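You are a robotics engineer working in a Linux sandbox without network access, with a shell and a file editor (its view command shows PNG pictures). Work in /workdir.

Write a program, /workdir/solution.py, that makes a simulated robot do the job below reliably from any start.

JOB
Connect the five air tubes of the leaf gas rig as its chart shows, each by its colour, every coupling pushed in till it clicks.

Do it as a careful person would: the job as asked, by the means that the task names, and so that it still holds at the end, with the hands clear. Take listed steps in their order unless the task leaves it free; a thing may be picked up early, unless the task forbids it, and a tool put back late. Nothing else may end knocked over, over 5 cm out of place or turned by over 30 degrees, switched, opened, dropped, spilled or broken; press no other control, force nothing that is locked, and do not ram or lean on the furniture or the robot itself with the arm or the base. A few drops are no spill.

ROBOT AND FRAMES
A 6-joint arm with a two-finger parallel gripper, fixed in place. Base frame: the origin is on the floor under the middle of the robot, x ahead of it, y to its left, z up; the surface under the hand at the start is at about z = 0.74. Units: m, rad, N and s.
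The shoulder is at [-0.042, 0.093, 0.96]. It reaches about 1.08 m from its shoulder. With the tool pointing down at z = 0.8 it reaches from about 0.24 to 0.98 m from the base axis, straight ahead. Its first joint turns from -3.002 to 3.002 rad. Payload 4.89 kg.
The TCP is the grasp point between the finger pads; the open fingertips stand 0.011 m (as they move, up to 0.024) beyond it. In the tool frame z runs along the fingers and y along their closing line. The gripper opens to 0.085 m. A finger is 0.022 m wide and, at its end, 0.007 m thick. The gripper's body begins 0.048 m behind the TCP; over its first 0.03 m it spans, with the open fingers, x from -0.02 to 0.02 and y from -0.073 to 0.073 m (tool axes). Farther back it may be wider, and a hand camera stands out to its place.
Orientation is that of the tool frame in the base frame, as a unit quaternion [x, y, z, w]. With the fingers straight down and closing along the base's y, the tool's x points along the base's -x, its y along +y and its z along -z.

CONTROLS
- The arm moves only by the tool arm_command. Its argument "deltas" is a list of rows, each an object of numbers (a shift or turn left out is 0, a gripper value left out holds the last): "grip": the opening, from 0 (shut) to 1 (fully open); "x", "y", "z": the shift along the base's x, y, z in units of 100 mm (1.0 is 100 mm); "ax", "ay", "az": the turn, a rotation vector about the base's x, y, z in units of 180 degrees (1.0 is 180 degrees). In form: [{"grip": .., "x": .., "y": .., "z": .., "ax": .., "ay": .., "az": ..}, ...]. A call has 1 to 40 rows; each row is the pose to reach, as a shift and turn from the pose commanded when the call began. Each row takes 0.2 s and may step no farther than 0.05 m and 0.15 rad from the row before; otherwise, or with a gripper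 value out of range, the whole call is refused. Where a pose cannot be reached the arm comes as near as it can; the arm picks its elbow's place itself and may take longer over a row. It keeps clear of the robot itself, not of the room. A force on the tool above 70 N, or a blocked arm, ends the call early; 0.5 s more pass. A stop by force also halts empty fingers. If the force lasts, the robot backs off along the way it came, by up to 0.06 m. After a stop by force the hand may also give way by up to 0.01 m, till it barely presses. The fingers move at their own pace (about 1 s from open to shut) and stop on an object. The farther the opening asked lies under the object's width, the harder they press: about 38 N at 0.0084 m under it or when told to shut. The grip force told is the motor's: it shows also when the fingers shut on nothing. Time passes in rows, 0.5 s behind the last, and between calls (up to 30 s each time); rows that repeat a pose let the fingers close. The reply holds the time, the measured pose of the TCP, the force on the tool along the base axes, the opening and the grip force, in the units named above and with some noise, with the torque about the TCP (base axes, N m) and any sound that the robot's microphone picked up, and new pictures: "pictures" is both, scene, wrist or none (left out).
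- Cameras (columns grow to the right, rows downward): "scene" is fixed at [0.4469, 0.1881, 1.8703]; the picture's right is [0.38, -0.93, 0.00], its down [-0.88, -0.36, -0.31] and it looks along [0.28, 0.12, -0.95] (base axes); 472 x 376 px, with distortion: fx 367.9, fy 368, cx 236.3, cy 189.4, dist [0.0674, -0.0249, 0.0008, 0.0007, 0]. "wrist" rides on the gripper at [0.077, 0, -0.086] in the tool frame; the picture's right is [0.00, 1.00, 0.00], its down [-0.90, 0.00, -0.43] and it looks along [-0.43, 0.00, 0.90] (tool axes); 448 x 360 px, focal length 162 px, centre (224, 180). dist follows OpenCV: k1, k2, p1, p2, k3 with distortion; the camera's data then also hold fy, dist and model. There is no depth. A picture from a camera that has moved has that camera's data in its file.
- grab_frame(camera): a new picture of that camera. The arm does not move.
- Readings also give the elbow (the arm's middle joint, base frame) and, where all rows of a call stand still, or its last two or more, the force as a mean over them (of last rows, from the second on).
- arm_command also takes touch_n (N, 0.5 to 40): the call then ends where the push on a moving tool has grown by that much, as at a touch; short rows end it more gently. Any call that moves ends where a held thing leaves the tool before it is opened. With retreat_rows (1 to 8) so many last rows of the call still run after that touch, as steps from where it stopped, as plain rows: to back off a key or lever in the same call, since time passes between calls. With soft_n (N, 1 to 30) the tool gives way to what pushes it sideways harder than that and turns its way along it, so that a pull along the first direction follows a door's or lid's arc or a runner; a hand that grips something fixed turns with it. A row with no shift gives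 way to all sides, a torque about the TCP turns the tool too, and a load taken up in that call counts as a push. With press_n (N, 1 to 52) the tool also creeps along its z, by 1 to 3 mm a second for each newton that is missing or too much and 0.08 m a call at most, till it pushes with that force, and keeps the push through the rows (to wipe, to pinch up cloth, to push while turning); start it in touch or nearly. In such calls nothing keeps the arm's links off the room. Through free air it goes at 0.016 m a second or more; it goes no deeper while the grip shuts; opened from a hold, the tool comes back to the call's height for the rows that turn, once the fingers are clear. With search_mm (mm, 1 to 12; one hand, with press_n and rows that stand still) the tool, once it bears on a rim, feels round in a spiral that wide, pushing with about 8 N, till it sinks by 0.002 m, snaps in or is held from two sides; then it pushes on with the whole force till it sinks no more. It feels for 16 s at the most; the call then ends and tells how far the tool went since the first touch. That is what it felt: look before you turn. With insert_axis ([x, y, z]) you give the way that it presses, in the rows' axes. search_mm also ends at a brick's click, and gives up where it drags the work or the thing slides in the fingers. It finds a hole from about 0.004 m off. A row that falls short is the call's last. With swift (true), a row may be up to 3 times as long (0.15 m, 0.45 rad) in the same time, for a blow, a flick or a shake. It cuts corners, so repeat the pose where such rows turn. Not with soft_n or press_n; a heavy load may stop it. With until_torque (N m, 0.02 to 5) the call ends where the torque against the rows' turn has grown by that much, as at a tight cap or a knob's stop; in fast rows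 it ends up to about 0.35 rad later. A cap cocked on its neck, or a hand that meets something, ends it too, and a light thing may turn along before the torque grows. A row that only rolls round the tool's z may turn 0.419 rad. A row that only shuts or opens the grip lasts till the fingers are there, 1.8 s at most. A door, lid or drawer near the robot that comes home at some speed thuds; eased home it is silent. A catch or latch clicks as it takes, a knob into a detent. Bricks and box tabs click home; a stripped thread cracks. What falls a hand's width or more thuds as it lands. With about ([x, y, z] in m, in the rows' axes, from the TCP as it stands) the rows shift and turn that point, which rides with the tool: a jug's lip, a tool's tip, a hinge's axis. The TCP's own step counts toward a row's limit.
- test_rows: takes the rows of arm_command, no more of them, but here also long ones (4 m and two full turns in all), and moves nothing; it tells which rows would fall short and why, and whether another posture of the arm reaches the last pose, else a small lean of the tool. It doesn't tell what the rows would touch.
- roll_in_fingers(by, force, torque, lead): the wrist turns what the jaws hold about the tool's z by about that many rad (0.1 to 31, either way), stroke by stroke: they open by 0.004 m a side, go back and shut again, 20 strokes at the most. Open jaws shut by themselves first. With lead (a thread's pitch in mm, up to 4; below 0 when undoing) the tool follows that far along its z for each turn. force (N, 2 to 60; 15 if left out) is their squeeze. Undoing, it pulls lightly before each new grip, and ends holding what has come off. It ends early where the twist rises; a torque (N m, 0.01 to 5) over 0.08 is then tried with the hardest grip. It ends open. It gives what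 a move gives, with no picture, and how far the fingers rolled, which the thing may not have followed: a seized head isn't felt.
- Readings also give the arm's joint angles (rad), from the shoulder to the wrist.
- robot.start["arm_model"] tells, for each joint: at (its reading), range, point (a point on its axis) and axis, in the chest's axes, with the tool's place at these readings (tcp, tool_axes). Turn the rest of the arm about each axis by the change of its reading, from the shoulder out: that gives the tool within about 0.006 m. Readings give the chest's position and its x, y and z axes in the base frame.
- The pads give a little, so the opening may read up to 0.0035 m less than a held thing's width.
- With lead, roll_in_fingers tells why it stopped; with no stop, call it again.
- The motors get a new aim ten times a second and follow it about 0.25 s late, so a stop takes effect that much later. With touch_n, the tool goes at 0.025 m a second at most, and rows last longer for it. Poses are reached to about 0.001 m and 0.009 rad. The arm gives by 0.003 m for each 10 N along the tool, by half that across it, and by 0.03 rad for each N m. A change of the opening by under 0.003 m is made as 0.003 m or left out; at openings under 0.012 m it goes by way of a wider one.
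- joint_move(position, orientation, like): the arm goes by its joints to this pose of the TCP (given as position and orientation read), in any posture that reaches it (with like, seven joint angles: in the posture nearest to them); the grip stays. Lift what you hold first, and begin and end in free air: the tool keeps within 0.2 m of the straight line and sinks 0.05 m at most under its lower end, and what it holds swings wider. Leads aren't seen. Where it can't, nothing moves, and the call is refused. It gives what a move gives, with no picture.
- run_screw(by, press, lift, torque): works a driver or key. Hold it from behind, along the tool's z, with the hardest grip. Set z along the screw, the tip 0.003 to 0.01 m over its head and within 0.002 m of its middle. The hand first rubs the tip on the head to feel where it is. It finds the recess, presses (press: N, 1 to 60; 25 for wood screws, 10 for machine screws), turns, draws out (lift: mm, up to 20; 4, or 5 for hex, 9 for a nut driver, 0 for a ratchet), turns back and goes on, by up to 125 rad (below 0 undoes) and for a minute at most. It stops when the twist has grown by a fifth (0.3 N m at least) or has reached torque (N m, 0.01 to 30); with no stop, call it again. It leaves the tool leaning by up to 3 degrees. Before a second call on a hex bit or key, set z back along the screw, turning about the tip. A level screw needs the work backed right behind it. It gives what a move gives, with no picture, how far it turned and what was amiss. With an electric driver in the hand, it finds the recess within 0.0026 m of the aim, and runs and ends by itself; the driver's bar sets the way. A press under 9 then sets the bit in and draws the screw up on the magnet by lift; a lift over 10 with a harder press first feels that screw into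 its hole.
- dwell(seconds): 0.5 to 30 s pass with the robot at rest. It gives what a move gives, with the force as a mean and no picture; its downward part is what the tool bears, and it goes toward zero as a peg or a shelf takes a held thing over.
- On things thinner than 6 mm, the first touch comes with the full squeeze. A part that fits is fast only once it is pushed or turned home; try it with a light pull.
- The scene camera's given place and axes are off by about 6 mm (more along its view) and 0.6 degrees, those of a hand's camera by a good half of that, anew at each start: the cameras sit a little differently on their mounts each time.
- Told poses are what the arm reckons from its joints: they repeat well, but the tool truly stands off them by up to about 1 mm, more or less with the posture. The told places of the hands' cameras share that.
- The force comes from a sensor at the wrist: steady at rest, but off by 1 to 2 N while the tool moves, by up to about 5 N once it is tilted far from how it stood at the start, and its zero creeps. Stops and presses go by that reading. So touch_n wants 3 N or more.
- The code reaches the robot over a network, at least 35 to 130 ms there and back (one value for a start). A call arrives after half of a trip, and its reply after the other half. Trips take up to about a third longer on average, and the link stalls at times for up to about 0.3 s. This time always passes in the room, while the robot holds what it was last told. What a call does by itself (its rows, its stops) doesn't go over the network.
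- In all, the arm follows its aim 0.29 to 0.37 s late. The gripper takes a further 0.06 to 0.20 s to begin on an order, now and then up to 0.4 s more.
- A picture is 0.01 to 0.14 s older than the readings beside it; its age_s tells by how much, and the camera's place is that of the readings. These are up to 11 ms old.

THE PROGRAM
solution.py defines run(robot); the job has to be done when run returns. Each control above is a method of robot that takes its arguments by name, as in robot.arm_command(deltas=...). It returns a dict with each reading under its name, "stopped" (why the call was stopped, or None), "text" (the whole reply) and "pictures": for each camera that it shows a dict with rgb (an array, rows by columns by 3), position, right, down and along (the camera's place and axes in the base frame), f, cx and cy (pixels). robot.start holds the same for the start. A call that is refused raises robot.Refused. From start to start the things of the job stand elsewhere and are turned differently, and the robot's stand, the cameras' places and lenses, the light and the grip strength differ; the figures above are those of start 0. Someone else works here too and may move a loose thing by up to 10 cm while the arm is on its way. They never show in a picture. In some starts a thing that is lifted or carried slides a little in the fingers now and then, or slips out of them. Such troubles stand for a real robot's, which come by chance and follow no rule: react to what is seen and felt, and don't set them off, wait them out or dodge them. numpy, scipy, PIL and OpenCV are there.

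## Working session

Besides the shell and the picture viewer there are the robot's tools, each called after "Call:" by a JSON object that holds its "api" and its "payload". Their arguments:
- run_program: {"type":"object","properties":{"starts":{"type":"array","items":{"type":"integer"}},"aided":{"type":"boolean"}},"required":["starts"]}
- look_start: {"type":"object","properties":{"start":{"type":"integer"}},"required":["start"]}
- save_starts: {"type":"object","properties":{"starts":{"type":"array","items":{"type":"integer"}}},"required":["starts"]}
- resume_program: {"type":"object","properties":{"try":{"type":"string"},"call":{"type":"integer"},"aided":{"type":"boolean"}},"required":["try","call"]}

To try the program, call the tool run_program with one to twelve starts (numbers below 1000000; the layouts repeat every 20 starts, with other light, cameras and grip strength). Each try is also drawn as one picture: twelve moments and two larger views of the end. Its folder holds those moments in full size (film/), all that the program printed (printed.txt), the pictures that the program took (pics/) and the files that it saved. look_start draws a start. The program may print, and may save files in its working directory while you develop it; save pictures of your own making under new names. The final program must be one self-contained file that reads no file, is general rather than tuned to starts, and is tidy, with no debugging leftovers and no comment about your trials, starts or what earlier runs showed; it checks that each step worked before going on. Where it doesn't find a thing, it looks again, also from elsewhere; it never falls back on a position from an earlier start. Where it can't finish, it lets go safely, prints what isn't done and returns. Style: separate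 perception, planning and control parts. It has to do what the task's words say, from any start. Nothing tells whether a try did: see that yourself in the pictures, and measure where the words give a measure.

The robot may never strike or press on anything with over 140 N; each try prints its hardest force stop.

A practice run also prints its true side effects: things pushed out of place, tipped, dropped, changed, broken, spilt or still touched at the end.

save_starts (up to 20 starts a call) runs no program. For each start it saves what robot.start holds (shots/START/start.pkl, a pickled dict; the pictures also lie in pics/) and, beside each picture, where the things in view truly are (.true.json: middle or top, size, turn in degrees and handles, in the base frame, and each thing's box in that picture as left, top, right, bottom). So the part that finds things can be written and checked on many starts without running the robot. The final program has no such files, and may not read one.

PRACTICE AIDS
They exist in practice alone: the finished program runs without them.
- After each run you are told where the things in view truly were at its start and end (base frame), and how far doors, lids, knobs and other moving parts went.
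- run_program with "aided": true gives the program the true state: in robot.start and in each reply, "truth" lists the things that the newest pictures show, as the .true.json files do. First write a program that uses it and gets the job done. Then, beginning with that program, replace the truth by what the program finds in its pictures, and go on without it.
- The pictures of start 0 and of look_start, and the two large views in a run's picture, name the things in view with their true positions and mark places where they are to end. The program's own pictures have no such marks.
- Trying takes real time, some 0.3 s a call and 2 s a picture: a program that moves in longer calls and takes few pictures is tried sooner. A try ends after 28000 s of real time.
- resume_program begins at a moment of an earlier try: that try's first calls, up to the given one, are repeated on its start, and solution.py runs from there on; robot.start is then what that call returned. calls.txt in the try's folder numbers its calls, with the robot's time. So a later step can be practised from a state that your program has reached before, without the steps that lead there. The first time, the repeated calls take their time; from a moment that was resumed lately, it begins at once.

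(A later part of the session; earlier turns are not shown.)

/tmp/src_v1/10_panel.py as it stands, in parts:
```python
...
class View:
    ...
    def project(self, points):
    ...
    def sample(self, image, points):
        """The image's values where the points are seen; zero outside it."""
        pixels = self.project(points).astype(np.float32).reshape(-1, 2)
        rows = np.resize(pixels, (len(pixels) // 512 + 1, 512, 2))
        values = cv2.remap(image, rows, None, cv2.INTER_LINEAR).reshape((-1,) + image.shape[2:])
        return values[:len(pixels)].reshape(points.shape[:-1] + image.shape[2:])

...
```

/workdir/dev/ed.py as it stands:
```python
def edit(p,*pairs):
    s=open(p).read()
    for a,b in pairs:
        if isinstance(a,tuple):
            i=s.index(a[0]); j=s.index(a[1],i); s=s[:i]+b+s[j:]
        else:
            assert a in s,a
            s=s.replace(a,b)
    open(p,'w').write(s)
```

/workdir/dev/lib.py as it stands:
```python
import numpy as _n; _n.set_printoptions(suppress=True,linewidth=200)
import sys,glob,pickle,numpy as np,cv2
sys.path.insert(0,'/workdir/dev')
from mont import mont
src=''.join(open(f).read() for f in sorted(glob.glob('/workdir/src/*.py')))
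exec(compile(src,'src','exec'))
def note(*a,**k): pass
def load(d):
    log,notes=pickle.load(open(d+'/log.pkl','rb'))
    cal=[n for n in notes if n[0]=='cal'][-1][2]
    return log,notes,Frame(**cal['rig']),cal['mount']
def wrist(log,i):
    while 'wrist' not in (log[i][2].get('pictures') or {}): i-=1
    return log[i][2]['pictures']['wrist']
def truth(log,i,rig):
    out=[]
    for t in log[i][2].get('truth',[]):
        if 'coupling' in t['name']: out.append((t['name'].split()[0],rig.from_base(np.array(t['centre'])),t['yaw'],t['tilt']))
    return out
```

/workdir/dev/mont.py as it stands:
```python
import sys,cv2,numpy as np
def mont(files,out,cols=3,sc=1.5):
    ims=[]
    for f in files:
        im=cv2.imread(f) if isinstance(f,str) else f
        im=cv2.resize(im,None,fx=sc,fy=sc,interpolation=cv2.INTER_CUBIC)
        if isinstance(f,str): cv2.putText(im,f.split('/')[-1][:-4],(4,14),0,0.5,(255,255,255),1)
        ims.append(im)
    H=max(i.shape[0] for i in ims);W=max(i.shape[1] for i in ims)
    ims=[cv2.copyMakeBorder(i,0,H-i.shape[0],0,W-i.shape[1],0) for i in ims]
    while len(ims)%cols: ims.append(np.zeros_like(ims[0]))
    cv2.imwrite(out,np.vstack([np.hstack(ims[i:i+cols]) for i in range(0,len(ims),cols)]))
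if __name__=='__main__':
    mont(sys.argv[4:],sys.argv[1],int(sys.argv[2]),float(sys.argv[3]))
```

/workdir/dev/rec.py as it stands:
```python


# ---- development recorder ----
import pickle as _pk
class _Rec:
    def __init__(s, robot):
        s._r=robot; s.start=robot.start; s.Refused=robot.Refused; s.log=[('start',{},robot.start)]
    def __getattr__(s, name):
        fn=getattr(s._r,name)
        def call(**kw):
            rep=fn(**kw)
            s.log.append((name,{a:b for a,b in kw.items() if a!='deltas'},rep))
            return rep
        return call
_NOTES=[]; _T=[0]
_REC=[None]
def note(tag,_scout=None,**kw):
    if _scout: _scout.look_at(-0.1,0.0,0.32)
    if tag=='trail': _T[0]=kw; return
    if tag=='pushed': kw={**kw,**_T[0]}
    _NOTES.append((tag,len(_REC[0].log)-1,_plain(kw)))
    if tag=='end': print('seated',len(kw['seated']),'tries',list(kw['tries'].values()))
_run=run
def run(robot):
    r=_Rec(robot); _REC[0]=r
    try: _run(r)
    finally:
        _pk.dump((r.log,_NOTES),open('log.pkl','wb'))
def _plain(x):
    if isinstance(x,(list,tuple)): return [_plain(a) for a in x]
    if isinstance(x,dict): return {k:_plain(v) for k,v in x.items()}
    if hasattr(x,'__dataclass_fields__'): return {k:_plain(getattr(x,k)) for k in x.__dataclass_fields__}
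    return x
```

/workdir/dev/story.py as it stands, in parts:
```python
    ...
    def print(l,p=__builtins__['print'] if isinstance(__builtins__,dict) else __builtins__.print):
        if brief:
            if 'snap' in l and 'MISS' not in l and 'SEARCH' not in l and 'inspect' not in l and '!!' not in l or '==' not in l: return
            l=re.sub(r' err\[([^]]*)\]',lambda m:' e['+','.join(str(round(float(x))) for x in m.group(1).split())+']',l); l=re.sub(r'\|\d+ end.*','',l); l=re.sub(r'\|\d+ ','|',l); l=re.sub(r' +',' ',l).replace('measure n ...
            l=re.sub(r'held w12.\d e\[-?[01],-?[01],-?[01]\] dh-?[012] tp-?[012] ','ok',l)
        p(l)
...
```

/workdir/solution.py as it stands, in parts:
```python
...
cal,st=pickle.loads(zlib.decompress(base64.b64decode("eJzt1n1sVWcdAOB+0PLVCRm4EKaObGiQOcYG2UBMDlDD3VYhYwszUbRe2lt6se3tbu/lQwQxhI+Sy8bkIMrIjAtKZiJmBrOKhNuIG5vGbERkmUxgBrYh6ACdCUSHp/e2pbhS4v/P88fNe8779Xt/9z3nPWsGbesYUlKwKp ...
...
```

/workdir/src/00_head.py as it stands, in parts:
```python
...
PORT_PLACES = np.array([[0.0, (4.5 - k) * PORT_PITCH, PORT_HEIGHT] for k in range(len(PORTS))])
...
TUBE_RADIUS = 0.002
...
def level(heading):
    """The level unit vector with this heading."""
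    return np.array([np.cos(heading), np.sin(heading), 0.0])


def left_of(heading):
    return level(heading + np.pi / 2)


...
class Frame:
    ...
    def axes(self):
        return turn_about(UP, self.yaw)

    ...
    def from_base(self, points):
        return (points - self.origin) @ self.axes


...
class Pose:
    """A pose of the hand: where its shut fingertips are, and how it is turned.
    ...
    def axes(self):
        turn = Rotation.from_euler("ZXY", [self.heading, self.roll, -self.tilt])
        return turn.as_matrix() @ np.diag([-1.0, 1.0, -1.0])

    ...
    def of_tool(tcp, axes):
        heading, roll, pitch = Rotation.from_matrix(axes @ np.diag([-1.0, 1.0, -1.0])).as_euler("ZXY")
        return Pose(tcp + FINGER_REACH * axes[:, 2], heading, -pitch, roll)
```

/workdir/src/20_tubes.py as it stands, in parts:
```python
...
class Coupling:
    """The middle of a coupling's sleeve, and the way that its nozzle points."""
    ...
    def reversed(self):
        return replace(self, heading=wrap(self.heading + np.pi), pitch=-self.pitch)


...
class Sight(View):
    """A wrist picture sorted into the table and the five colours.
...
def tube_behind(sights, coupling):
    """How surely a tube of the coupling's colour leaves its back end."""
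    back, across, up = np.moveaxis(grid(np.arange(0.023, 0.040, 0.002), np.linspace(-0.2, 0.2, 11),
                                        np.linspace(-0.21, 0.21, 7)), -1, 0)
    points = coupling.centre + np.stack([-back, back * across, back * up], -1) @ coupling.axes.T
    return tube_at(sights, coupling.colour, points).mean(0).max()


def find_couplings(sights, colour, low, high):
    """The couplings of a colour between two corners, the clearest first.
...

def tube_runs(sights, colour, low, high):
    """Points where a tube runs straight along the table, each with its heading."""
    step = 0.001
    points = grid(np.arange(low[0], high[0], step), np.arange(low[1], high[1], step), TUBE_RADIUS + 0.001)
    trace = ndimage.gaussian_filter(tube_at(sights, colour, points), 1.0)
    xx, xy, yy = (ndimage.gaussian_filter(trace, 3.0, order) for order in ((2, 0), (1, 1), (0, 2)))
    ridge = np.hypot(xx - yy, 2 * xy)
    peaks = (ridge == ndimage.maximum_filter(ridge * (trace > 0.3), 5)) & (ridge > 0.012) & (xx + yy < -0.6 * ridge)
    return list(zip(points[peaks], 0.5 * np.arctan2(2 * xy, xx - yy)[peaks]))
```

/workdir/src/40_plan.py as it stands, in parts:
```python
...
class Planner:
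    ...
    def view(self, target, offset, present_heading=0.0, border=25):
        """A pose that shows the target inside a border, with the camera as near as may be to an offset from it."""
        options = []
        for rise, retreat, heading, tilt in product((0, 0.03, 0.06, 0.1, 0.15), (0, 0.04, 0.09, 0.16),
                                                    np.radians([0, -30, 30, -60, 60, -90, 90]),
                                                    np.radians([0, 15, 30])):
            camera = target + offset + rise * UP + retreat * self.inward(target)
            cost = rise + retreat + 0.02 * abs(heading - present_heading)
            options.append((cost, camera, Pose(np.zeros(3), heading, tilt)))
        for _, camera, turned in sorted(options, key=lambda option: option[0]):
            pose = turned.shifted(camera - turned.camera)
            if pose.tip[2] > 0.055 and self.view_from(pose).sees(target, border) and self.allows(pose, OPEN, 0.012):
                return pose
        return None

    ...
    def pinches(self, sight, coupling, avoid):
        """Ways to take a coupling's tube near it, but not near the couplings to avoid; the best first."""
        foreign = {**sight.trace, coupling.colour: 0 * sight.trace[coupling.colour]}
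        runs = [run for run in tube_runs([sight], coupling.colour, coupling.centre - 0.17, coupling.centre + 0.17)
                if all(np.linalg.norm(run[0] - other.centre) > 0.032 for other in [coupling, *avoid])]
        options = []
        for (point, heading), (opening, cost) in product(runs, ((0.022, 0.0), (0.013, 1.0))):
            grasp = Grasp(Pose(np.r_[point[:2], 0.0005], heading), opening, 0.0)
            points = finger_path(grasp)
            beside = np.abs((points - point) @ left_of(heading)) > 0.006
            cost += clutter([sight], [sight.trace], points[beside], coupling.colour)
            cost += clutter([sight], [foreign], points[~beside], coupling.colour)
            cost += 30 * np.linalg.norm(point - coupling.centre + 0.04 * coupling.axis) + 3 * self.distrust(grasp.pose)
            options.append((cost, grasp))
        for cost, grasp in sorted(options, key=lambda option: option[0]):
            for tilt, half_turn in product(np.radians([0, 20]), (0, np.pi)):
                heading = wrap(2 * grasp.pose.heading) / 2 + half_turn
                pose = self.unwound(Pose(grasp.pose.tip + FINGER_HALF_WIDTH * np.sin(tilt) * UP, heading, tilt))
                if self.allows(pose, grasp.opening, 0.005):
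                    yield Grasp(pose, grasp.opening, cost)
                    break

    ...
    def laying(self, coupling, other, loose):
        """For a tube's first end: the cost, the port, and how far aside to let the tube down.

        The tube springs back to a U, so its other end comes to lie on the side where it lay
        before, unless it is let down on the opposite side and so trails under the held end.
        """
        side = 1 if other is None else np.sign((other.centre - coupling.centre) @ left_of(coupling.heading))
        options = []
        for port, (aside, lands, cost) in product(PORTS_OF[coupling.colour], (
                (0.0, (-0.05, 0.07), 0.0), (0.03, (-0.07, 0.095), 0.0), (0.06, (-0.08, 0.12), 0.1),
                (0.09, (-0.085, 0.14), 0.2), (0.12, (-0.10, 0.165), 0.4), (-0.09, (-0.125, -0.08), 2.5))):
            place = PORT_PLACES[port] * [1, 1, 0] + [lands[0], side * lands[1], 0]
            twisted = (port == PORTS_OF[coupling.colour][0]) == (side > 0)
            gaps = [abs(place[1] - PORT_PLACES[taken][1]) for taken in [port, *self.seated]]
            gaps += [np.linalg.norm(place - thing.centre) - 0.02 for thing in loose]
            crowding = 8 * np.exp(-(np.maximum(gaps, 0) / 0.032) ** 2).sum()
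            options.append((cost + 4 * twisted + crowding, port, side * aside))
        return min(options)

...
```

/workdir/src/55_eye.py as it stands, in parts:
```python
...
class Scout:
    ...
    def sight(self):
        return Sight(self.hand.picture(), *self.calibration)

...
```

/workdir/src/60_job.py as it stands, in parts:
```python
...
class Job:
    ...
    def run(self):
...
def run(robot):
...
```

Call:
{"api": "resume_program", "payload": {"try": "029_start4303", "call": 170, "aided": true}}

```text
start 4303: the program ran to its end; ended at 579 s after 68 calls; force stops 0; side effects: none; picture: runs/031_start4303/film.png
truly, at the start (base frame, m): red tube middle [0.975, 0.212, 0.743]; red coupling middle [0.96, 0.306, 0.746], turned -7.0 degrees; red coupling middle [1.013, 0.299, 0.746], turned -7.0 degrees; yellow tube middle [0.397, 0.573, 0.743]; yellow coupling middle [0.402, 0.667, 0.746], turned -20.0 degrees; yellow coupling middle [0.453, 0.649, 0.746], turned -20.0 degrees; green tube middle [1.002, 0.192, 0.745]; green coupling middle [1.056, 0.267, 0.747], turned -57.0 degrees; green coupling middle [1.095, 0.226, 0.746], turned -54.0 degrees; blue tube middle [0.362, 0.668, 0.743]; blue coupling middle [0.366, 0.763, 0.746], turned -18.0 degrees; blue coupling middle [0.417, 0.745, 0.746], turned -18.0 degrees; purple tube middle [0.709, 0.322, 0.743]; purple coupling middle [0.615, 0.333, 0.746], turned 67.0 degrees; purple coupling middle [0.636, 0.382, 0.746], turned 67.0 degrees
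truly, at the end (base frame, m): red tube middle [0.958, 0.216, 0.743]; red coupling middle [0.96, 0.307, 0.747], turned -19.0 degrees; red coupling middle [1.012, 0.298, 0.747], turned -21.0 degrees; yellow tube middle [0.397, 0.573, 0.743]; yellow coupling middle [0.402, 0.667, 0.746], turned -20.0 degrees; yellow coupling middle [0.453, 0.649, 0.746], turned -20.0 degrees; green tube middle [0.528, 0.477, 0.755]; green coupling middle [0.601, 0.538, 0.781], turned -47.0 degrees; green coupling middle [0.552, 0.543, 0.747], turned -6.0 degrees; blue tube middle [0.689, 0.328, 0.763]; blue coupling middle [0.722, 0.42, 0.78], turned -45.0 degrees; blue coupling middle [0.781, 0.361, 0.78], turned -45.0 degrees; purple tube middle [0.72, 0.299, 0.761]; purple coupling middle [0.751, 0.391, 0.78], turned -45.0 degrees; purple coupling middle [0.811, 0.331, 0.78], turned -45.0 degrees; tube chart middle [0.897, 0.661, 0.873], turned -39.0 degrees
6 tries {2: 'green', 6: 'blue', 8: 'blue', 7: 'purple', 9: 'purple'}
```

```bash
cd /workdir && python3 dev/story.py 031_start4303 | cut -c1-400; python3 - <<'EOF'
import sys; sys.path.insert(0,'dev')
from lib import *
log,notes,rig,mount=load('runs/031_start4303')
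for i in range(0,30):
    n,k,r=log[i]
    if 'position' not in r: continue
    p=Pose.of_tool(rig.from_base(np.array(r['position'])),rig.axes.T@Rotation.from_quat(r['orientation']).as_matrix())
    print(i,(p.tip*1000).round(),np.degrees([p.heading,p.tilt]).round(),'F',(np.array(r['force'])@rig.axes).round(1),'w%.1f'%(r['grip_width']*1000),k,(r['stopped'] or '')[:50])
EOF
```

```text
[1] == green |3 drag pinch [-0.102  0.131  0.   ] h-30 c1.0 -> [-0.137  0.192  0.   ] h-30 |8 take short0.2 w2.3 True
[13] == green |15 drag pinch [-0.114  0.136  0.   ] h-36 c1.2 -> [-0.149  0.197  0.   ] h-36 |20 take short0.0 w1.6 True
[25] == green |27 drag pinch [-0.112  0.134  0.   ] h-34 c1.1 -> [-0.147  0.195  0.   ] h-34 |32 take short0.0 w2.3 True
[37] == green |39 drag pinch [-0.066  0.107  0.   ] h-28 c1.0 -> [-0.126  0.142  0.   ] h-28 |42 take short4.0 w22.2 False
[44] == green |46 drag pinch [-0.109  0.13   0.   ] h-34 c1.0 -> [-0.144  0.19   0.   ] h-34 |51 take short0.0 w2.0 True
[56] == green |58 drag pinch [-0.106  0.127  0.   ] h-27 c0.9 -> [-0.141  0.188  0.   ] h-27 |63 take short0.5 w2.0 True
0 [-105.  137.   56.] [-33.   0.] F [-0.4  0.  -0.9] w21.8 {} 
1 [-23.  50. 219.] [ 0. -0.] F [-0.4  0.2 -0.4] w30.0 {'pictures': 'wrist'} 
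2 [ -7.  78. 140.] [-60.  -0.] F [-0.3 -0.3  0. ] w30.0 {'pictures': 'wrist'} 
3 [ -9. 144. 210.] [ 0. -0.] F [-0.1  0.1 -0.4] w30.0 {'pictures': 'wrist'} 
4 [-102.  131.   45.] [-30.  -0.] F [-0.1  0.   0.3] w21.8 {} 
5 [-103.  131.   16.] [-30.  -0.] F [ 0.2 -0.2  0. ] w21.8 {} 
6 [-103.  131.    1.] [-30.  -0.] F [-0.1 -0.2  0.9] w21.8 {'touch_n': 4} stopped in row 7: the force on the tool changed by
7 [-103.  131.    1.] [-30.  -0.] F [0.  0.  0.7] w21.8 {} 
8 [-102.  132.    1.] [-30.  -0.] F [-0.1 -0.4  0.1] w2.3 {} 
9 [-106.  139.   16.] [-30.   0.] F [ 2.2 -0.6 -0.4] w2.3 {'touch_n': 4} stopped in row 11: the force on the tool changed b
10 [-102.  131.   16.] [-30.  -0.] F [-1.2  0.6 -0.6] w2.3 {} 
11 [-103.  131.    1.] [-30.   0.] F [-0.1  0.1  0.4] w2.3 {'touch_n': 4} 
12 [-103.  131.    1.] [-30.   0.] F [-0.6  0.3  0.2] w22.2 {} 
13 [-103.  131.   56.] [-30.   0.] F [ 0.1 -0.1 -0.4] w22.2 {} 
14 [ -4. 206. 139.] [-0. -0.] F [ 0.1 -0.1  0.3] w30.4 {'pictures': 'wrist'} 
15 [ -9. 144. 210.] [-0.  0.] F [ 0.1  0.1 -0.4] w30.4 {'pictures': 'wrist'} 
16 [-114.  136.   46.] [-35.  -0.] F [-0.2 -0.1  0.1] w22.2 {} 
17 [-113.  136.   16.] [-35.  -0.] F [ 0.2 -0.8  0.2] w22.2 {} 
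18 [-113.  136.    1.] [-35.  -0.] F [-0.4 -0.6  1.3] w22.2 {'touch_n': 4} 
19 [-113.  136.    1.] [-35.  -0.] F [-0.5 -0.4  1.4] w22.2 {} 
20 [-113.  136.    1.] [-35.  -0.] F [-0.4 -0.5  0.7] w1.6 {} 
21 [-117.  143.   16.] [-35.  -0.] F [ 1.6 -0.5 -0.2] w1.6 {'touch_n': 4} stopped in row 11: the force on the tool changed b
22 [-114.  136.   15.] [-35.  -0.] F [-0.8  0.9 -0.2] w1.6 {} 
23 [-114.  136.    1.] [-35.  -0.] F [ 0.7 -0.1  0.2] w1.6 {'touch_n': 4} 
24 [-114.  136.    1.] [-35.  -0.] F [ 0.1 -0.  -0.1] w21.5 {} 
25 [-114.  136.   56.] [-35.  -0.] F [-0.3 -0.6 -0.5] w21.5 {} 
26 [ -4. 205. 139.] [0. 0.] F [-0.1 -0.1  0.7] w29.6 {'pictures': 'wrist'} 
27 [ -9. 144. 210.] [0. 0.] F [-0.4  0.4  0. ] w29.6 {'pictures': 'wrist'} 
28 [-112.  134.   46.] [-34.   0.] F [-0.4 -0.2  0.2] w21.5 {} 
29 [-112.  134.   17.] [-34.   0.] F [0.2 0.8 0.7] w21.5 {} 
```

```bash
cd /workdir && cat > dev/lands2.py <<'EOF'
from lib import *
import os
rows=[]
for d in sorted(glob.glob('runs/01[035]*')+glob.glob('runs/02[06]*')+glob.glob('runs/03[0-9]*')):
    if not os.path.exists(d+'/log.pkl'): continue
    log,notes,rig,mount=load(d)
    for j,n in enumerate(notes):
        if n[0]=='pushed' and n[2]['ok']:
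            g=[m for m in notes[:j] if m[0]=='grasp']
            if not g or g[-1][2]['aside'] is None: continue
            g=g[-1][2]; col=g['grasp']['coupling']['colour']; port=g['port']
            T=None
            for i in range(n[1]+2,min(n[1]+8,len(log))):
                t=[t for t in truth(log,i,rig) if t[0]==col and t[1][2]<0.03]
                if t: T=t[0]; break
            if T is None: continue
            nxt=[m for m in notes[j:] if m[0] in('drag','pushed')]
            rows.append((abs(g['aside']),np.sign(g['aside']) if g['aside'] else np.copysign(1,g['aside']),T[1][0],T[1][1]-PORT_PLACES[port][1],bool(nxt and nxt[0][0]=='drag'),d[5:],col,round(np.degrees(g['grasp']['pose']['tilt']))))
for a in sorted({r[0] for r in rows}):
    R=[r for r in rows if r[0]==a]; x=np.array([r[2] for r in R]); y=np.array([r[3]*r[1] for r in R])
    print(a,len(R),'drags',sum(r[4] for r in R),'x',np.percentile(x*1000,[10,50,90]).round(),'y',np.percentile(y*1000,[10,50,90]).round())
    for r in R:
        if r[4]: print('     ',r[5],r[6],round(r[2]*1000),round(r[3]*r[1]*1000),'tilt',r[7])
EOF
python3 dev/lands2.py
```

```text
0.0 6 drags 0 x [-80. -26. -20.] y [-38.  19.  45.]
0.03 104 drags 0 x [-109.  -67.  -38.] y [ 77.  93. 118.]
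0.06 27 drags 0 x [-131.  -81.  -64.] y [ 57. 112. 132.]
0.09 44 drags 0 x [-120.  -93.  -67.] y [ 84. 130. 163.]
0.12 92 drags 0 x [-126.  -97.  -67.] y [118. 154. 180.]
```

```bash
cd /workdir && sed -i 's/for m in notes\[j:\]/for m in notes[j+1:]/' dev/lands2.py && python3 dev/lands2.py
```

```text
0.0 6 drags 3 x [-80. -26. -20.] y [-38.  19.  45.]
      013_start343 green -20 20 tilt 32
      026_start3503 green -22 18 tilt 30
      030_start4303 green -20 19 tilt 32
0.03 104 drags 4 x [-109.  -67.  -38.] y [ 77.  93. 118.]
      010_start12 red -168 -69 tilt 16
      013_start647 purple -21 187 tilt 16
      015_start2307 purple -20 185 tilt 16
      020_start3214 red -71 100 tilt 16
0.06 27 drags 4 x [-131.  -81.  -64.] y [ 57. 112. 132.]
      010_start6 blue -64 56 tilt 16
      013_start1259 yellow -82 71 tilt 16
      026_start3500 yellow -132 64 tilt 16
      026_start3511 yellow -130 63 tilt 16
0.09 44 drags 2 x [-120.  -93.  -67.] y [ 84. 130. 163.]
      013_start952 green -33 187 tilt 16
      020_start2501 green -82 154 tilt 1
0.12 92 drags 8 x [-126.  -97.  -67.] y [118. 154. 180.]
      013_start444 blue -117 119 tilt 16
      013_start647 yellow -41 179 tilt 16
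      015_start2019 blue -111 146 tilt 16
      020_start3306 blue -60 191 tilt 9
      020_start3419 blue -136 109 tilt 16
      026_start3500 red -131 117 tilt 16
      026_start3508 yellow -101 154 tilt 16
      026_start3517 yellow -122 118 tilt 0
```

```bash
cd /workdir && cat > /tmp/e5.py <<'EOF'
import sys; sys.path.insert(0,'dev')
from ed import edit
s=open('src/20_tubes.py').read(); i=s.index('def tube_runs(')
s=s[:i]+'''def follow_tube(sight, coupling, length=0.17, step=0.005):
    """Follow the tube from a coupling along the table, straight on where it crosses another.

    Gives the points at which it is seen, each with its heading and its distance along the tube.
    """
    def seen(places):
        return sight.sample(sight.trace[coupling.colour], np.insert(places[..., :2], 2, TUBE_RADIUS + 0.001, axis=-1))

    back, bends = coupling.heading + np.pi, np.linspace(-0.3, 0.3, 9)
    ferrule = coupling.centre + 0.02 * level(back)
    paths = np.array([[[*(ferrule + aside * left_of(back))[:2], back]] for aside in np.linspace(-0.005, 0.005, 11)])
    scores = np.zeros(len(paths))
    for _ in range(round(length / step)):
        x, y, heading = paths[:, -1].T[..., None]
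        ahead = np.stack([x + step * np.cos(heading + bends), y + step * np.sin(heading + bends), heading + bends], -1)
        totals, ahead = (scores[:, None] + seen(ahead) - 6 * bends ** 2).ravel(), ahead.reshape(-1, 3)
        order = np.argsort(-totals)
        distinct = np.unique(np.round(ahead[order] / [0.001, 0.001, 0.08]), axis=0, return_index=True)[1]
        best = order[np.sort(distinct)[:300]]
        paths, scores = np.concatenate([paths[best // len(bends)], ahead[best, None]], 1), totals[best]
    path = paths[0]
    return [(np.r_[path[k, :2], 0.0], path[k:k + 2, 2].mean(), k * step)
            for k in np.flatnonzero(seen(path) > 0.3)]


'''
open('src/20_tubes.py','w').write(s)
edit('src/40_plan.py',
 (('        runs = [run for run in tube_runs(','        options = []\n        for (point, heading)'),
'''        runs = [run for run in follow_tube(sight, coupling)
                if all(np.linalg.norm(run[0] - other.centre) > 0.032 for other in [coupling, *avoid])]
'''),
 ('for (point, heading), (opening, cost) in','for (point, heading, distance), (opening, cost) in'),
 ('cost += 30 * np.linalg.norm(point - coupling.centre + 0.04 * coupling.axis) + 3 *','cost += 30 * abs(distance - 0.02) + 3 *'),
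 ('''                (0.0, (-0.05, 0.07), 0.0), (0.03, (-0.07, 0.095), 0.0), (0.06, (-0.08, 0.12), 0.1),
                (0.09, (-0.085, 0.14), 0.2), (0.12, (-0.10, 0.165), 0.4), (-0.09, (-0.125, -0.08), 2.5))):
''','''                (0.03, (-0.07, 0.095), 0.0), (0.06, (-0.08, 0.12), 0.1), (0.09, (-0.085, 0.14), 0.2),
                (0.12, (-0.10, 0.165), 0.4), (-0.09, (-0.125, -0.08), 2.5))):
'''))
EOF
python3 /tmp/e5.py
cat > dev/traces.py <<'EOF'
from lib import *
import os,time
ims=[]
for d in sorted(sum([glob.glob('runs/'+a) for a in sys.argv[1:]],[])):
    if not os.path.exists(d+'/log.pkl'): continue
    log,notes,rig,mount=load(d); cal=[n for n in notes if n[0]=='cal'][-1][2]; done=set(); n_run=0
    for tag,i,k in notes:
        if tag=='drag' and k['grasp']['coupling'] is None and i not in done and n_run<3:
            done.add(i); n_run+=1
            col=[n for n in notes if n[0]=='try' and n[1]<=i][-1][2]['colour']
            s=Sight(wrist(log,i),rig,mount,cal['table'])
            cs=[c for c in find_couplings([s],col,s.position-0.4,s.position+0.4)]
            T=[t for t in truth(log,i,rig) if t[0]==col and t[1][2]<0.03]
            im=cv2.resize(s.rgb[...,::-1],None,fx=2,fy=2,interpolation=cv2.INTER_CUBIC)
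            if not T: continue
            t=min(T,key=lambda t:np.linalg.norm(t[1]-k['grasp']['pose']['tip']))
            h=np.radians(t[2]+90)-rig.yaw; c=Coupling(col,t[1],h); c=max(c,c.reversed(),key=lambda c:tube_behind([s],c))
            t0=time.time(); path=follow_tube(s,c)
            for p,h,dist in path: cv2.circle(im,tuple((s.project(p+[0,0,0.003])*2+0.5).round().astype(int)),1,(255,255,255),-1)
            cv2.circle(im,tuple((s.project(k['grasp']['pose']['tip'])*2+0.5).round().astype(int)),6,(0,0,0),1)
            m=(s.project(c.centre)*2).astype(int); x=np.clip(m[0]-140,0,896-280); y=np.clip(m[1]-190,0,720-260)
            im=im[y:y+260,x:x+280].copy(); cv2.putText(im,f'{d[5:]} {i}',(2,12),0,0.4,(255,255,255),1); ims.append(im)
print(len(ims),time.time()-t0); mont(ims[:30],'v/a.png',6,0.9)
EOF
python3 dev/traces.py '01[035]*' '02[06]*' '03*'
```

```text
37 0.07871031761169434
```

View /workdir/v/a.png

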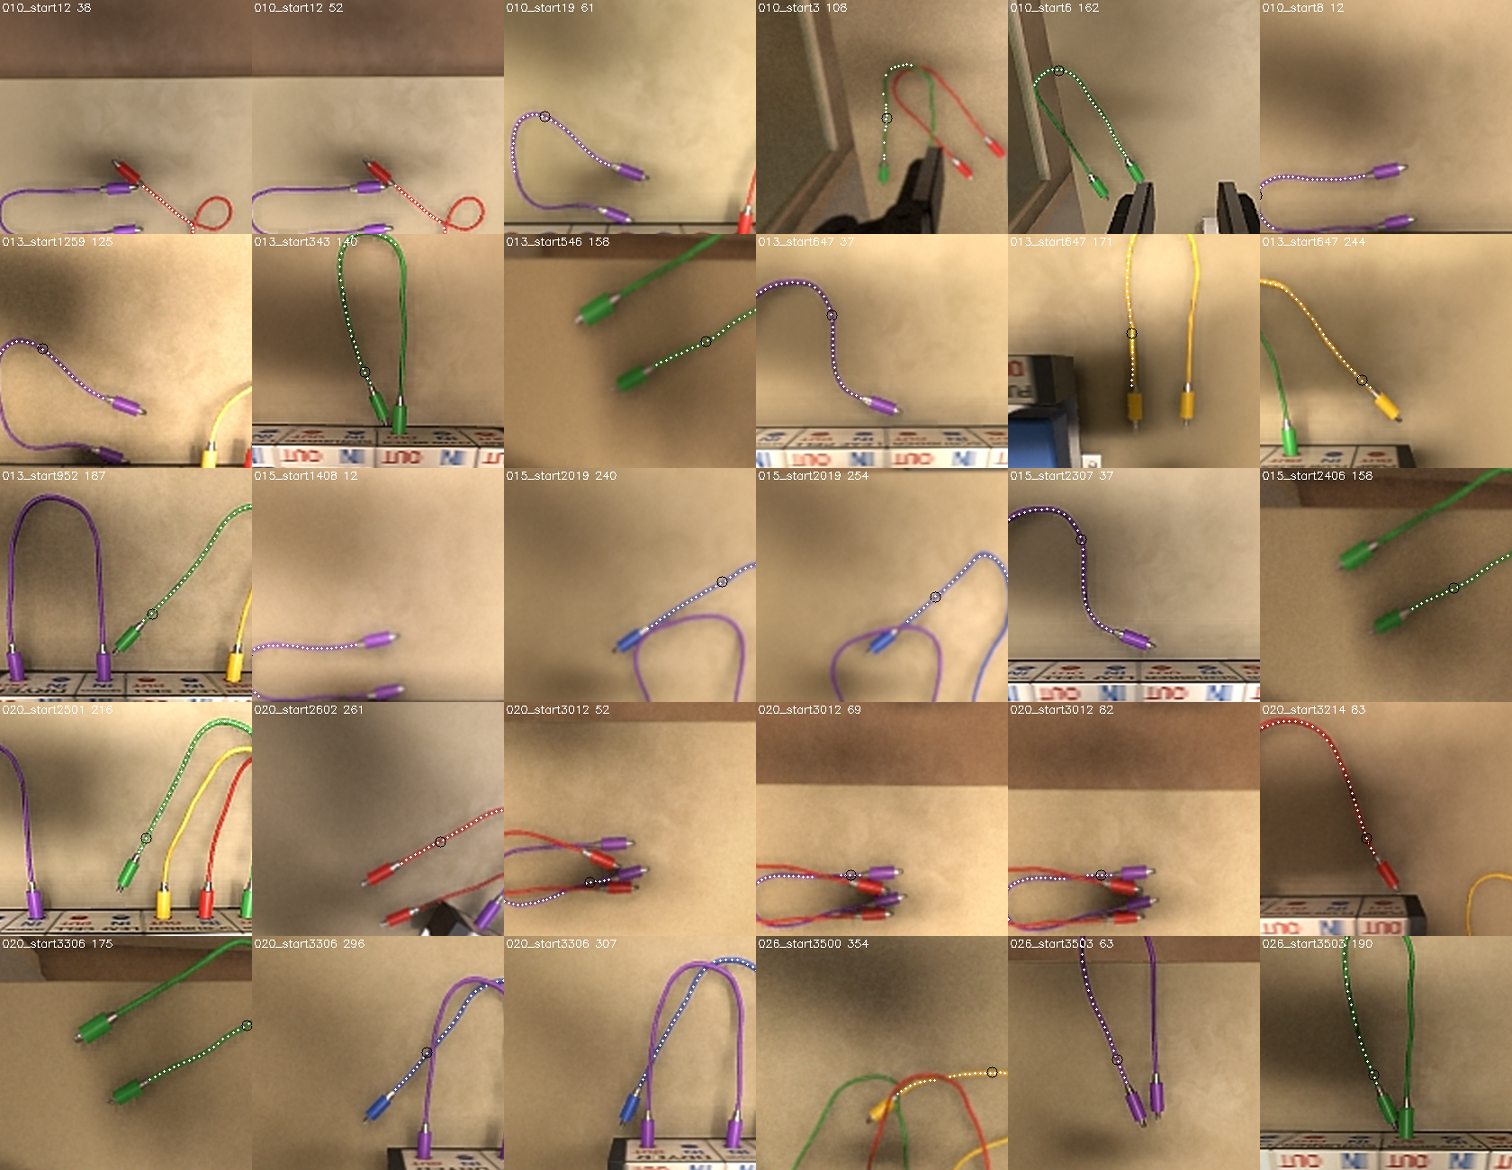

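```bash
cd /workdir && python3 dev/mkres.py 030_start4303 "2 6 7 8 9" 6
```

```text
(no output)
```

Call:
{"api": "resume_program", "payload": {"try": "029_start4303", "call": 170, "aided": true}}

```text
start 4303: the program ran to its end; ended at 544 s after 47 calls; force stops 0; side effects: none; picture: runs/032_start4303/film.png
truly, at the start (base frame, m): red tube middle [0.975, 0.212, 0.743]; red coupling middle [0.96, 0.306, 0.746], turned -7.0 degrees; red coupling middle [1.013, 0.299, 0.746], turned -7.0 degrees; yellow tube middle [0.397, 0.573, 0.743]; yellow coupling middle [0.402, 0.667, 0.746], turned -20.0 degrees; yellow coupling middle [0.453, 0.649, 0.746], turned -20.0 degrees; green tube middle [1.002, 0.192, 0.745]; green coupling middle [1.056, 0.267, 0.747], turned -57.0 degrees; green coupling middle [1.095, 0.226, 0.746], turned -54.0 degrees; blue tube middle [0.362, 0.668, 0.743]; blue coupling middle [0.366, 0.763, 0.746], turned -18.0 degrees; blue coupling middle [0.417, 0.745, 0.746], turned -18.0 degrees; purple tube middle [0.709, 0.322, 0.743]; purple coupling middle [0.615, 0.333, 0.746], turned 67.0 degrees; purple coupling middle [0.636, 0.382, 0.746], turned 67.0 degrees
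truly, at the end (base frame, m): red tube middle [0.958, 0.216, 0.743]; red coupling middle [0.96, 0.307, 0.747], turned -19.0 degrees; red coupling middle [1.012, 0.298, 0.747], turned -21.0 degrees; yellow tube middle [0.397, 0.573, 0.743]; yellow coupling middle [0.402, 0.667, 0.746], turned -20.0 degrees; yellow coupling middle [0.453, 0.649, 0.746], turned -20.0 degrees; green tube middle [0.633, 0.437, 0.772]; green coupling middle [0.603, 0.537, 0.78], turned -42.0 degrees; green coupling middle [0.692, 0.45, 0.78], turned -45.0 degrees; blue tube middle [0.689, 0.328, 0.763]; blue coupling middle [0.722, 0.42, 0.78], turned -45.0 degrees; blue coupling middle [0.781, 0.361, 0.78], turned -45.0 degrees; purple tube middle [0.72, 0.299, 0.761]; purple coupling middle [0.751, 0.391, 0.78], turned -45.0 degrees; purple coupling middle [0.811, 0.331, 0.78], turned -45.0 degrees; tube chart middle [0.897, 0.661, 0.873], turned -39.0 degrees
3 tries {2: 'green', 6: 'blue', 8: 'blue', 7: 'purple', 9: 'purple', 5: 'green'}
```

Call:
{"api": "resume_program", "payload": {"try": "029_start4303", "call": 145, "aided": true}}

```text
start 4303: the program ran to its end; ended at 452 s after 34 calls; force stops 0; side effects: none; picture: runs/033_start4303/film.png
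truly, at the start (base frame, m): red tube middle [0.975, 0.212, 0.743]; red coupling middle [0.96, 0.306, 0.746], turned -7.0 degrees; red coupling middle [1.013, 0.299, 0.746], turned -7.0 degrees; yellow tube middle [0.397, 0.573, 0.743]; yellow coupling middle [0.402, 0.667, 0.746], turned -20.0 degrees; yellow coupling middle [0.453, 0.649, 0.746], turned -20.0 degrees; green tube middle [1.002, 0.192, 0.745]; green coupling middle [1.056, 0.267, 0.747], turned -57.0 degrees; green coupling middle [1.095, 0.226, 0.746], turned -54.0 degrees; blue tube middle [0.362, 0.668, 0.743]; blue coupling middle [0.366, 0.763, 0.746], turned -18.0 degrees; blue coupling middle [0.417, 0.745, 0.746], turned -18.0 degrees; purple tube middle [0.709, 0.322, 0.743]; purple coupling middle [0.615, 0.333, 0.746], turned 67.0 degrees; purple coupling middle [0.636, 0.382, 0.746], turned 67.0 degrees
truly, at the end (base frame, m): red tube middle [0.958, 0.216, 0.743]; red coupling middle [0.96, 0.307, 0.747], turned -19.0 degrees; red coupling middle [1.012, 0.298, 0.747], turned -21.0 degrees; yellow tube middle [0.397, 0.573, 0.743]; yellow coupling middle [0.402, 0.667, 0.746], turned -20.0 degrees; yellow coupling middle [0.453, 0.649, 0.746], turned -20.0 degrees; green tube middle [0.586, 0.436, 0.761]; green coupling middle [0.602, 0.539, 0.78], turned -46.0 degrees; green coupling middle [0.692, 0.45, 0.78], turned -45.0 degrees; blue tube middle [0.689, 0.328, 0.763]; blue coupling middle [0.722, 0.42, 0.78], turned -45.0 degrees; blue coupling middle [0.781, 0.361, 0.78], turned -45.0 degrees; purple tube middle [0.72, 0.299, 0.761]; purple coupling middle [0.751, 0.391, 0.78], turned -45.0 degrees; purple coupling middle [0.811, 0.331, 0.78], turned -45.0 degrees; tube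 chart middle [0.897, 0.661, 0.873], turned -39.0 degrees
2 tries {2: 'green', 6: 'blue', 8: 'blue', 7: 'purple', 9: 'purple', 5: 'green'}
```

```bash
cd /workdir && for r in 032 033; do python3 dev/story.py "$r*" | cut -c1-400; done
```

```text
[1] == green |3 drag pinch [-0.103  0.131  0.   ] h-34 c0.7 -> [-0.138  0.191  0.   ] h-34 |8 take short0.0 w2.3 True
[13] == green |15 drag pinch [-0.102  0.102  0.   ] h35 c1.0 -> [-0.162  0.137  0.   ] h35 |20 take short0.0 w3.1 True
[24] == green |29 measure n3 [-0.092  0.165  0.007] h61 p-1 err[ 0.2  0.2 -1.1] dh-0 tp0 |29 grasp tilt16 o0.03 cost0.0 port5 asideNone c0.0 |34 take short0.0 w12.9 True |44 snap -8.5:3 -7:6 -6.5:9 -5.2:11 -4.5:15 -0.6:11 g[-0.6  0.6]

[1] == green |3 drag pinch [-0.054  0.073  0.   ] h21 c0.2 -> [-0.089  0.012  0.   ] h-2 |8 take short0.0 w2.3 True
[12] == green |16 measure n3 [-0.054  0.006  0.008] h-22 p-0 err[-0.4  0.9 -0.6] dh0 tp0 |16 grasp tilt16 o0.03 cost0.0 port5 asideNone c0.0 |21 take short0.0 w12.9 True |31 snap -9.1:4 -7.7:6 -6.4:8 -5.7:12 -5.2:15 -1.1:10 g[-0.8  1.6]
```

```bash
cd /workdir && python3 dev/traces.py '031*' '032*' && python3 - <<'EOF'
import sys; sys.path.insert(0,'dev')
from lib import *
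log,notes,rig,mount=load('runs/032_start4303'); cal=[n for n in notes if n[0]=='cal'][-1][2]
for i in (2,3,14,15):
    s=Sight(wrist(log,i),rig,mount,cal['table'])
    for c in find_couplings([s],'green',s.position-0.4,s.position+0.4): print(i,c.centre.round(3),np.degrees(c.heading).round())
    print('   ',[(t[1].round(3),round(t[2]+90-np.degrees(rig.yaw))) for t in truth(log,i,rig) if t[0]=='green'])
im=cv2.imread('v/a.png')[:240,:1270]; cv2.imwrite('v/a.png',im)
EOF
```

```text
5 0.06283068656921387
2 [-0.008  0.098  0.007] 1.0
2 [-0.045  0.144  0.007] 33.0
    [(array([-0.014,  0.104,  0.041]), 0), (array([-0.045,  0.144,  0.008]), 35)]
3 [-0.045  0.144  0.006] 34.0
3 [-0.005  0.1    0.007] -2.0
    [(array([-0.014,  0.104,  0.041]), 0), (array([-0.045,  0.144,  0.008]), 35)]
14 [-0.046  0.144  0.007] 35.0
14 [-0.002  0.088  0.007] 1.0
    [(array([-0.014,  0.104,  0.041]), 0), (array([-0.045,  0.144,  0.008]), 36)]
15 [-0.045  0.144  0.006] 36.0
15 [-0.006  0.1    0.007] -2.0
    [(array([-0.014,  0.104,  0.041]), 0), (array([-0.045,  0.144,  0.008]), 36)]
```

View /workdir/v/a.png

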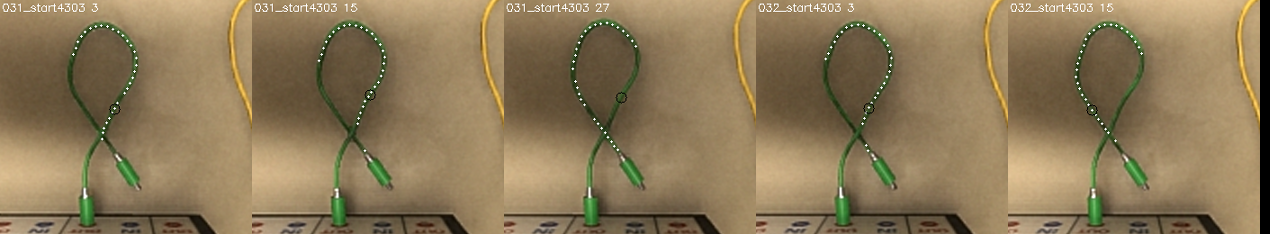

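```bash
cd /workdir && cat > /tmp/e6.py <<'EOF'
import sys; sys.path.insert(0,'dev')
from ed import edit
edit('src/20_tubes.py',
 (('    def seen(places):','    path = paths[0]'),
'''    def seen(places):
        points = np.insert(places[..., :2], 2, TUBE_RADIUS + 0.001, axis=-1)
        return np.minimum(sight.sample(sight.trace[coupling.colour], points) / 0.4, 1)

    back, bends = coupling.heading + np.pi, np.linspace(-0.28, 0.28, 9)
    ferrule = coupling.centre + 0.02 * level(back)
    paths = np.array([[[*(ferrule + aside * left_of(back))[:2], back + turn]]
                      for aside in np.linspace(-0.004, 0.004, 9) for turn in (-0.15, 0.0, 0.15)])
    scores, last_bends = np.zeros((2, len(paths), 1))
    for k in range(round(length / step)):
        x, y, heading = paths[:, -1].T[..., None]
        ahead = np.stack([x + step * np.cos(heading + bends), y + step * np.sin(heading + bends), heading + bends], -1)
        totals = scores + 0.95 ** k * (seen(ahead) - 5 * bends ** 2 - 20 * (bends - last_bends) ** 2)
        order, ahead = np.argsort(-totals.ravel()), ahead.reshape(-1, 3)
        distinct = np.unique(np.round(ahead[order] / [0.001, 0.001, 0.06]), axis=0, return_index=True)[1]
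        best = order[np.sort(distinct)[:500]]
        paths = np.concatenate([paths[best // len(bends)], ahead[best, None]], axis=1)
        scores, last_bends = totals.ravel()[best, None], bends[best % len(bends), None]
'''),
 ('seen(path) > 0.3','seen(path) > 0.6'))
EOF
python3 /tmp/e6.py; sed -i 's/ims\[:30\]/ims[-36:]/; s/6,0.9)/6,0.8)/' dev/traces.py; python3 dev/traces.py '01[35]*' '02[06]*' '03*'
```

```text
34 0.10809826850891113
```

View /workdir/v/a.png

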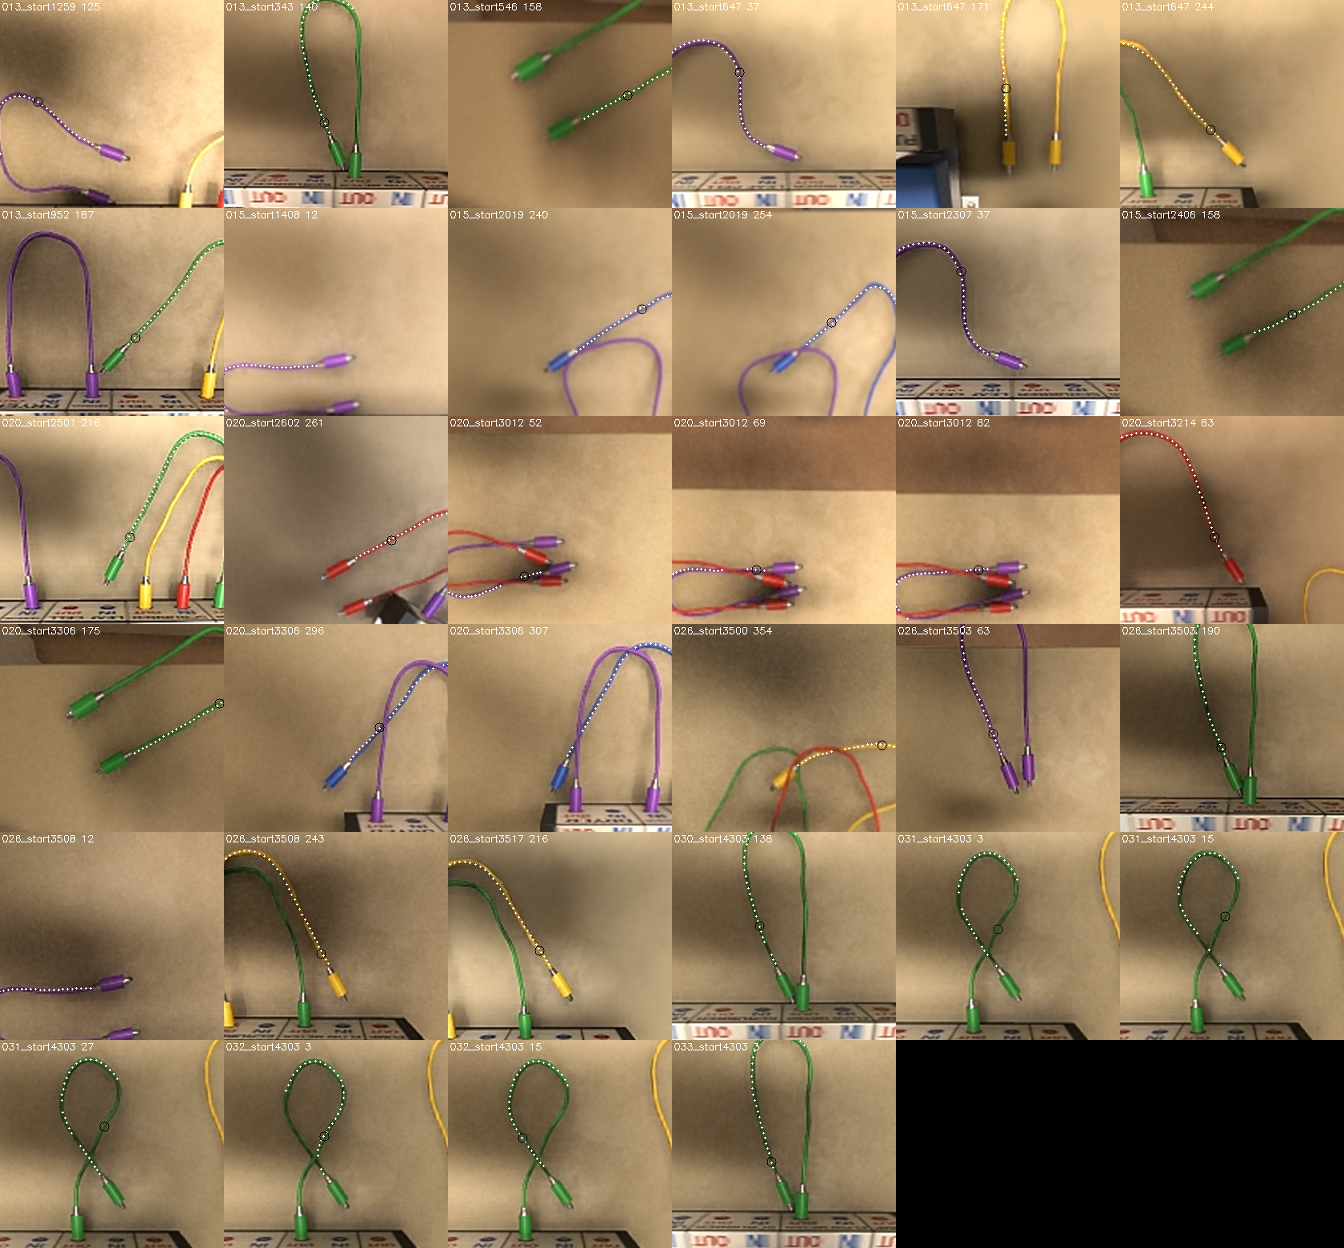

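```bash
cd /workdir && python3 - <<'EOF'
import sys; sys.path.insert(0,'dev')
from lib import *
log,notes,rig,mount=load('runs/032_start4303'); cal=[n for n in notes if n[0]=='cal'][-1][2]
ims=[]
for i in (3,15):
    s=Sight(wrist(log,i),rig,mount,cal['table'])
    m=s.project(np.array([-0.11,0.12,0])).astype(int); sl=np.s_[m[1]-55:m[1]+60,m[0]-35:m[0]+35]
    ims+= [s.rgb[sl][...,::-1].copy()]+[cv2.cvtColor((x[sl]*255).astype(np.uint8),cv2.COLOR_GRAY2BGR) for x in (s.trace['green'],s.table)]
    if i==3:
        p=s.project(np.array([-0.11,0.095,0.003])).astype(int); print(s.rgb[p[1],p[0]-5:p[0]+5].T, cal['table'])
mont(ims,'v/a.png',6,3)
EOF
```

```text
[[93 92 92 87 82 66 51 46 57 78]
 [74 76 76 71 72 70 70 67 66 72]
 [50 53 54 49 45 37 31 29 34 48]] [1.2044611  1.0310559  0.76397514]
```

View /workdir/v/a.png

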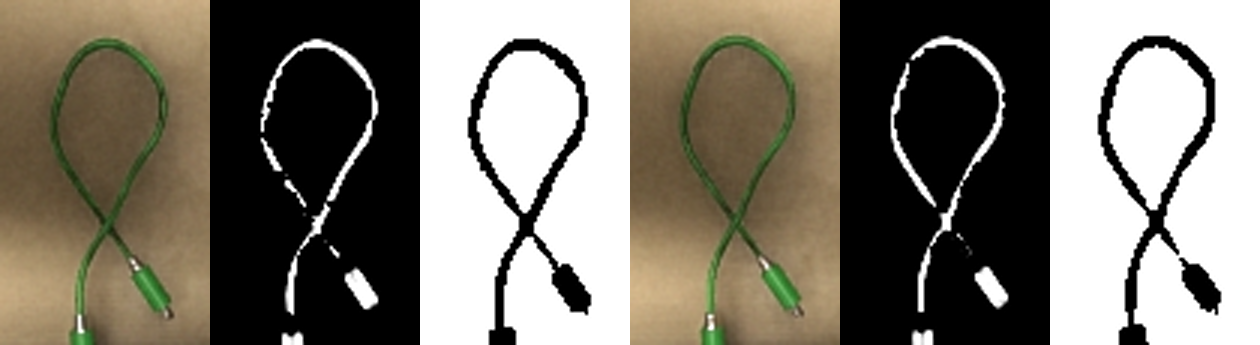

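```bash
cd /workdir && cat > /tmp/e7.py <<'EOF'
import sys; sys.path.insert(0,'dev')
from ed import edit
edit('src/20_tubes.py',
 (('    def seen(places):','    back, bends ='),
'''    def seen(places):
        return sight.sample(likely, np.insert(places[..., :2], 2, TUBE_RADIUS + 0.001, axis=-1))

    likely = np.maximum(np.minimum(sight.trace[coupling.colour] / 0.4, 1), 0.6 * (1 - sight.table))
'''),
 ('seen(path) > 0.6','seen(path) > 0.8'))
EOF
python3 /tmp/e7.py; python3 dev/traces.py '01[35]*' '02[06]*' '03*'; sed -n '/^def follow_tube/,$p' src/20_tubes.py
```

```text
34 0.10997676849365234
def follow_tube(sight, coupling, length=0.17, step=0.005):
    """Follow the tube from a coupling along the table, straight on where it crosses another.

    Gives the points at which it is seen, each with its heading and its distance along the tube.
    """
    def seen(places):
        return sight.sample(likely, np.insert(places[..., :2], 2, TUBE_RADIUS + 0.001, axis=-1))

    likely = np.maximum(np.minimum(sight.trace[coupling.colour] / 0.4, 1), 0.6 * (1 - sight.table))
    back, bends = coupling.heading + np.pi, np.linspace(-0.28, 0.28, 9)
    ferrule = coupling.centre + 0.02 * level(back)
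    paths = np.array([[[*(ferrule + aside * left_of(back))[:2], back + turn]]
                      for aside in np.linspace(-0.004, 0.004, 9) for turn in (-0.15, 0.0, 0.15)])
    scores, last_bends = np.zeros((2, len(paths), 1))
    for k in range(round(length / step)):
        x, y, heading = paths[:, -1].T[..., None]
        ahead = np.stack([x + step * np.cos(heading + bends), y + step * np.sin(heading + bends), heading + bends], -1)
        totals = scores + 0.95 ** k * (seen(ahead) - 5 * bends ** 2 - 20 * (bends - last_bends) ** 2)
        order, ahead = np.argsort(-totals.ravel()), ahead.reshape(-1, 3)
        distinct = np.unique(np.round(ahead[order] / [0.001, 0.001, 0.06]), axis=0, return_index=True)[1]
        best = order[np.sort(distinct)[:500]]
        paths = np.concatenate([paths[best // len(bends)], ahead[best, None]], axis=1)
        scores, last_bends = totals.ravel()[best, None], bends[best % len(bends), None]
    path = paths[0]
    return [(np.r_[path[k, :2], 0.0], path[k:k + 2, 2].mean(), k * step)
            for k in np.flatnonzero(seen(path) > 0.8)]
```

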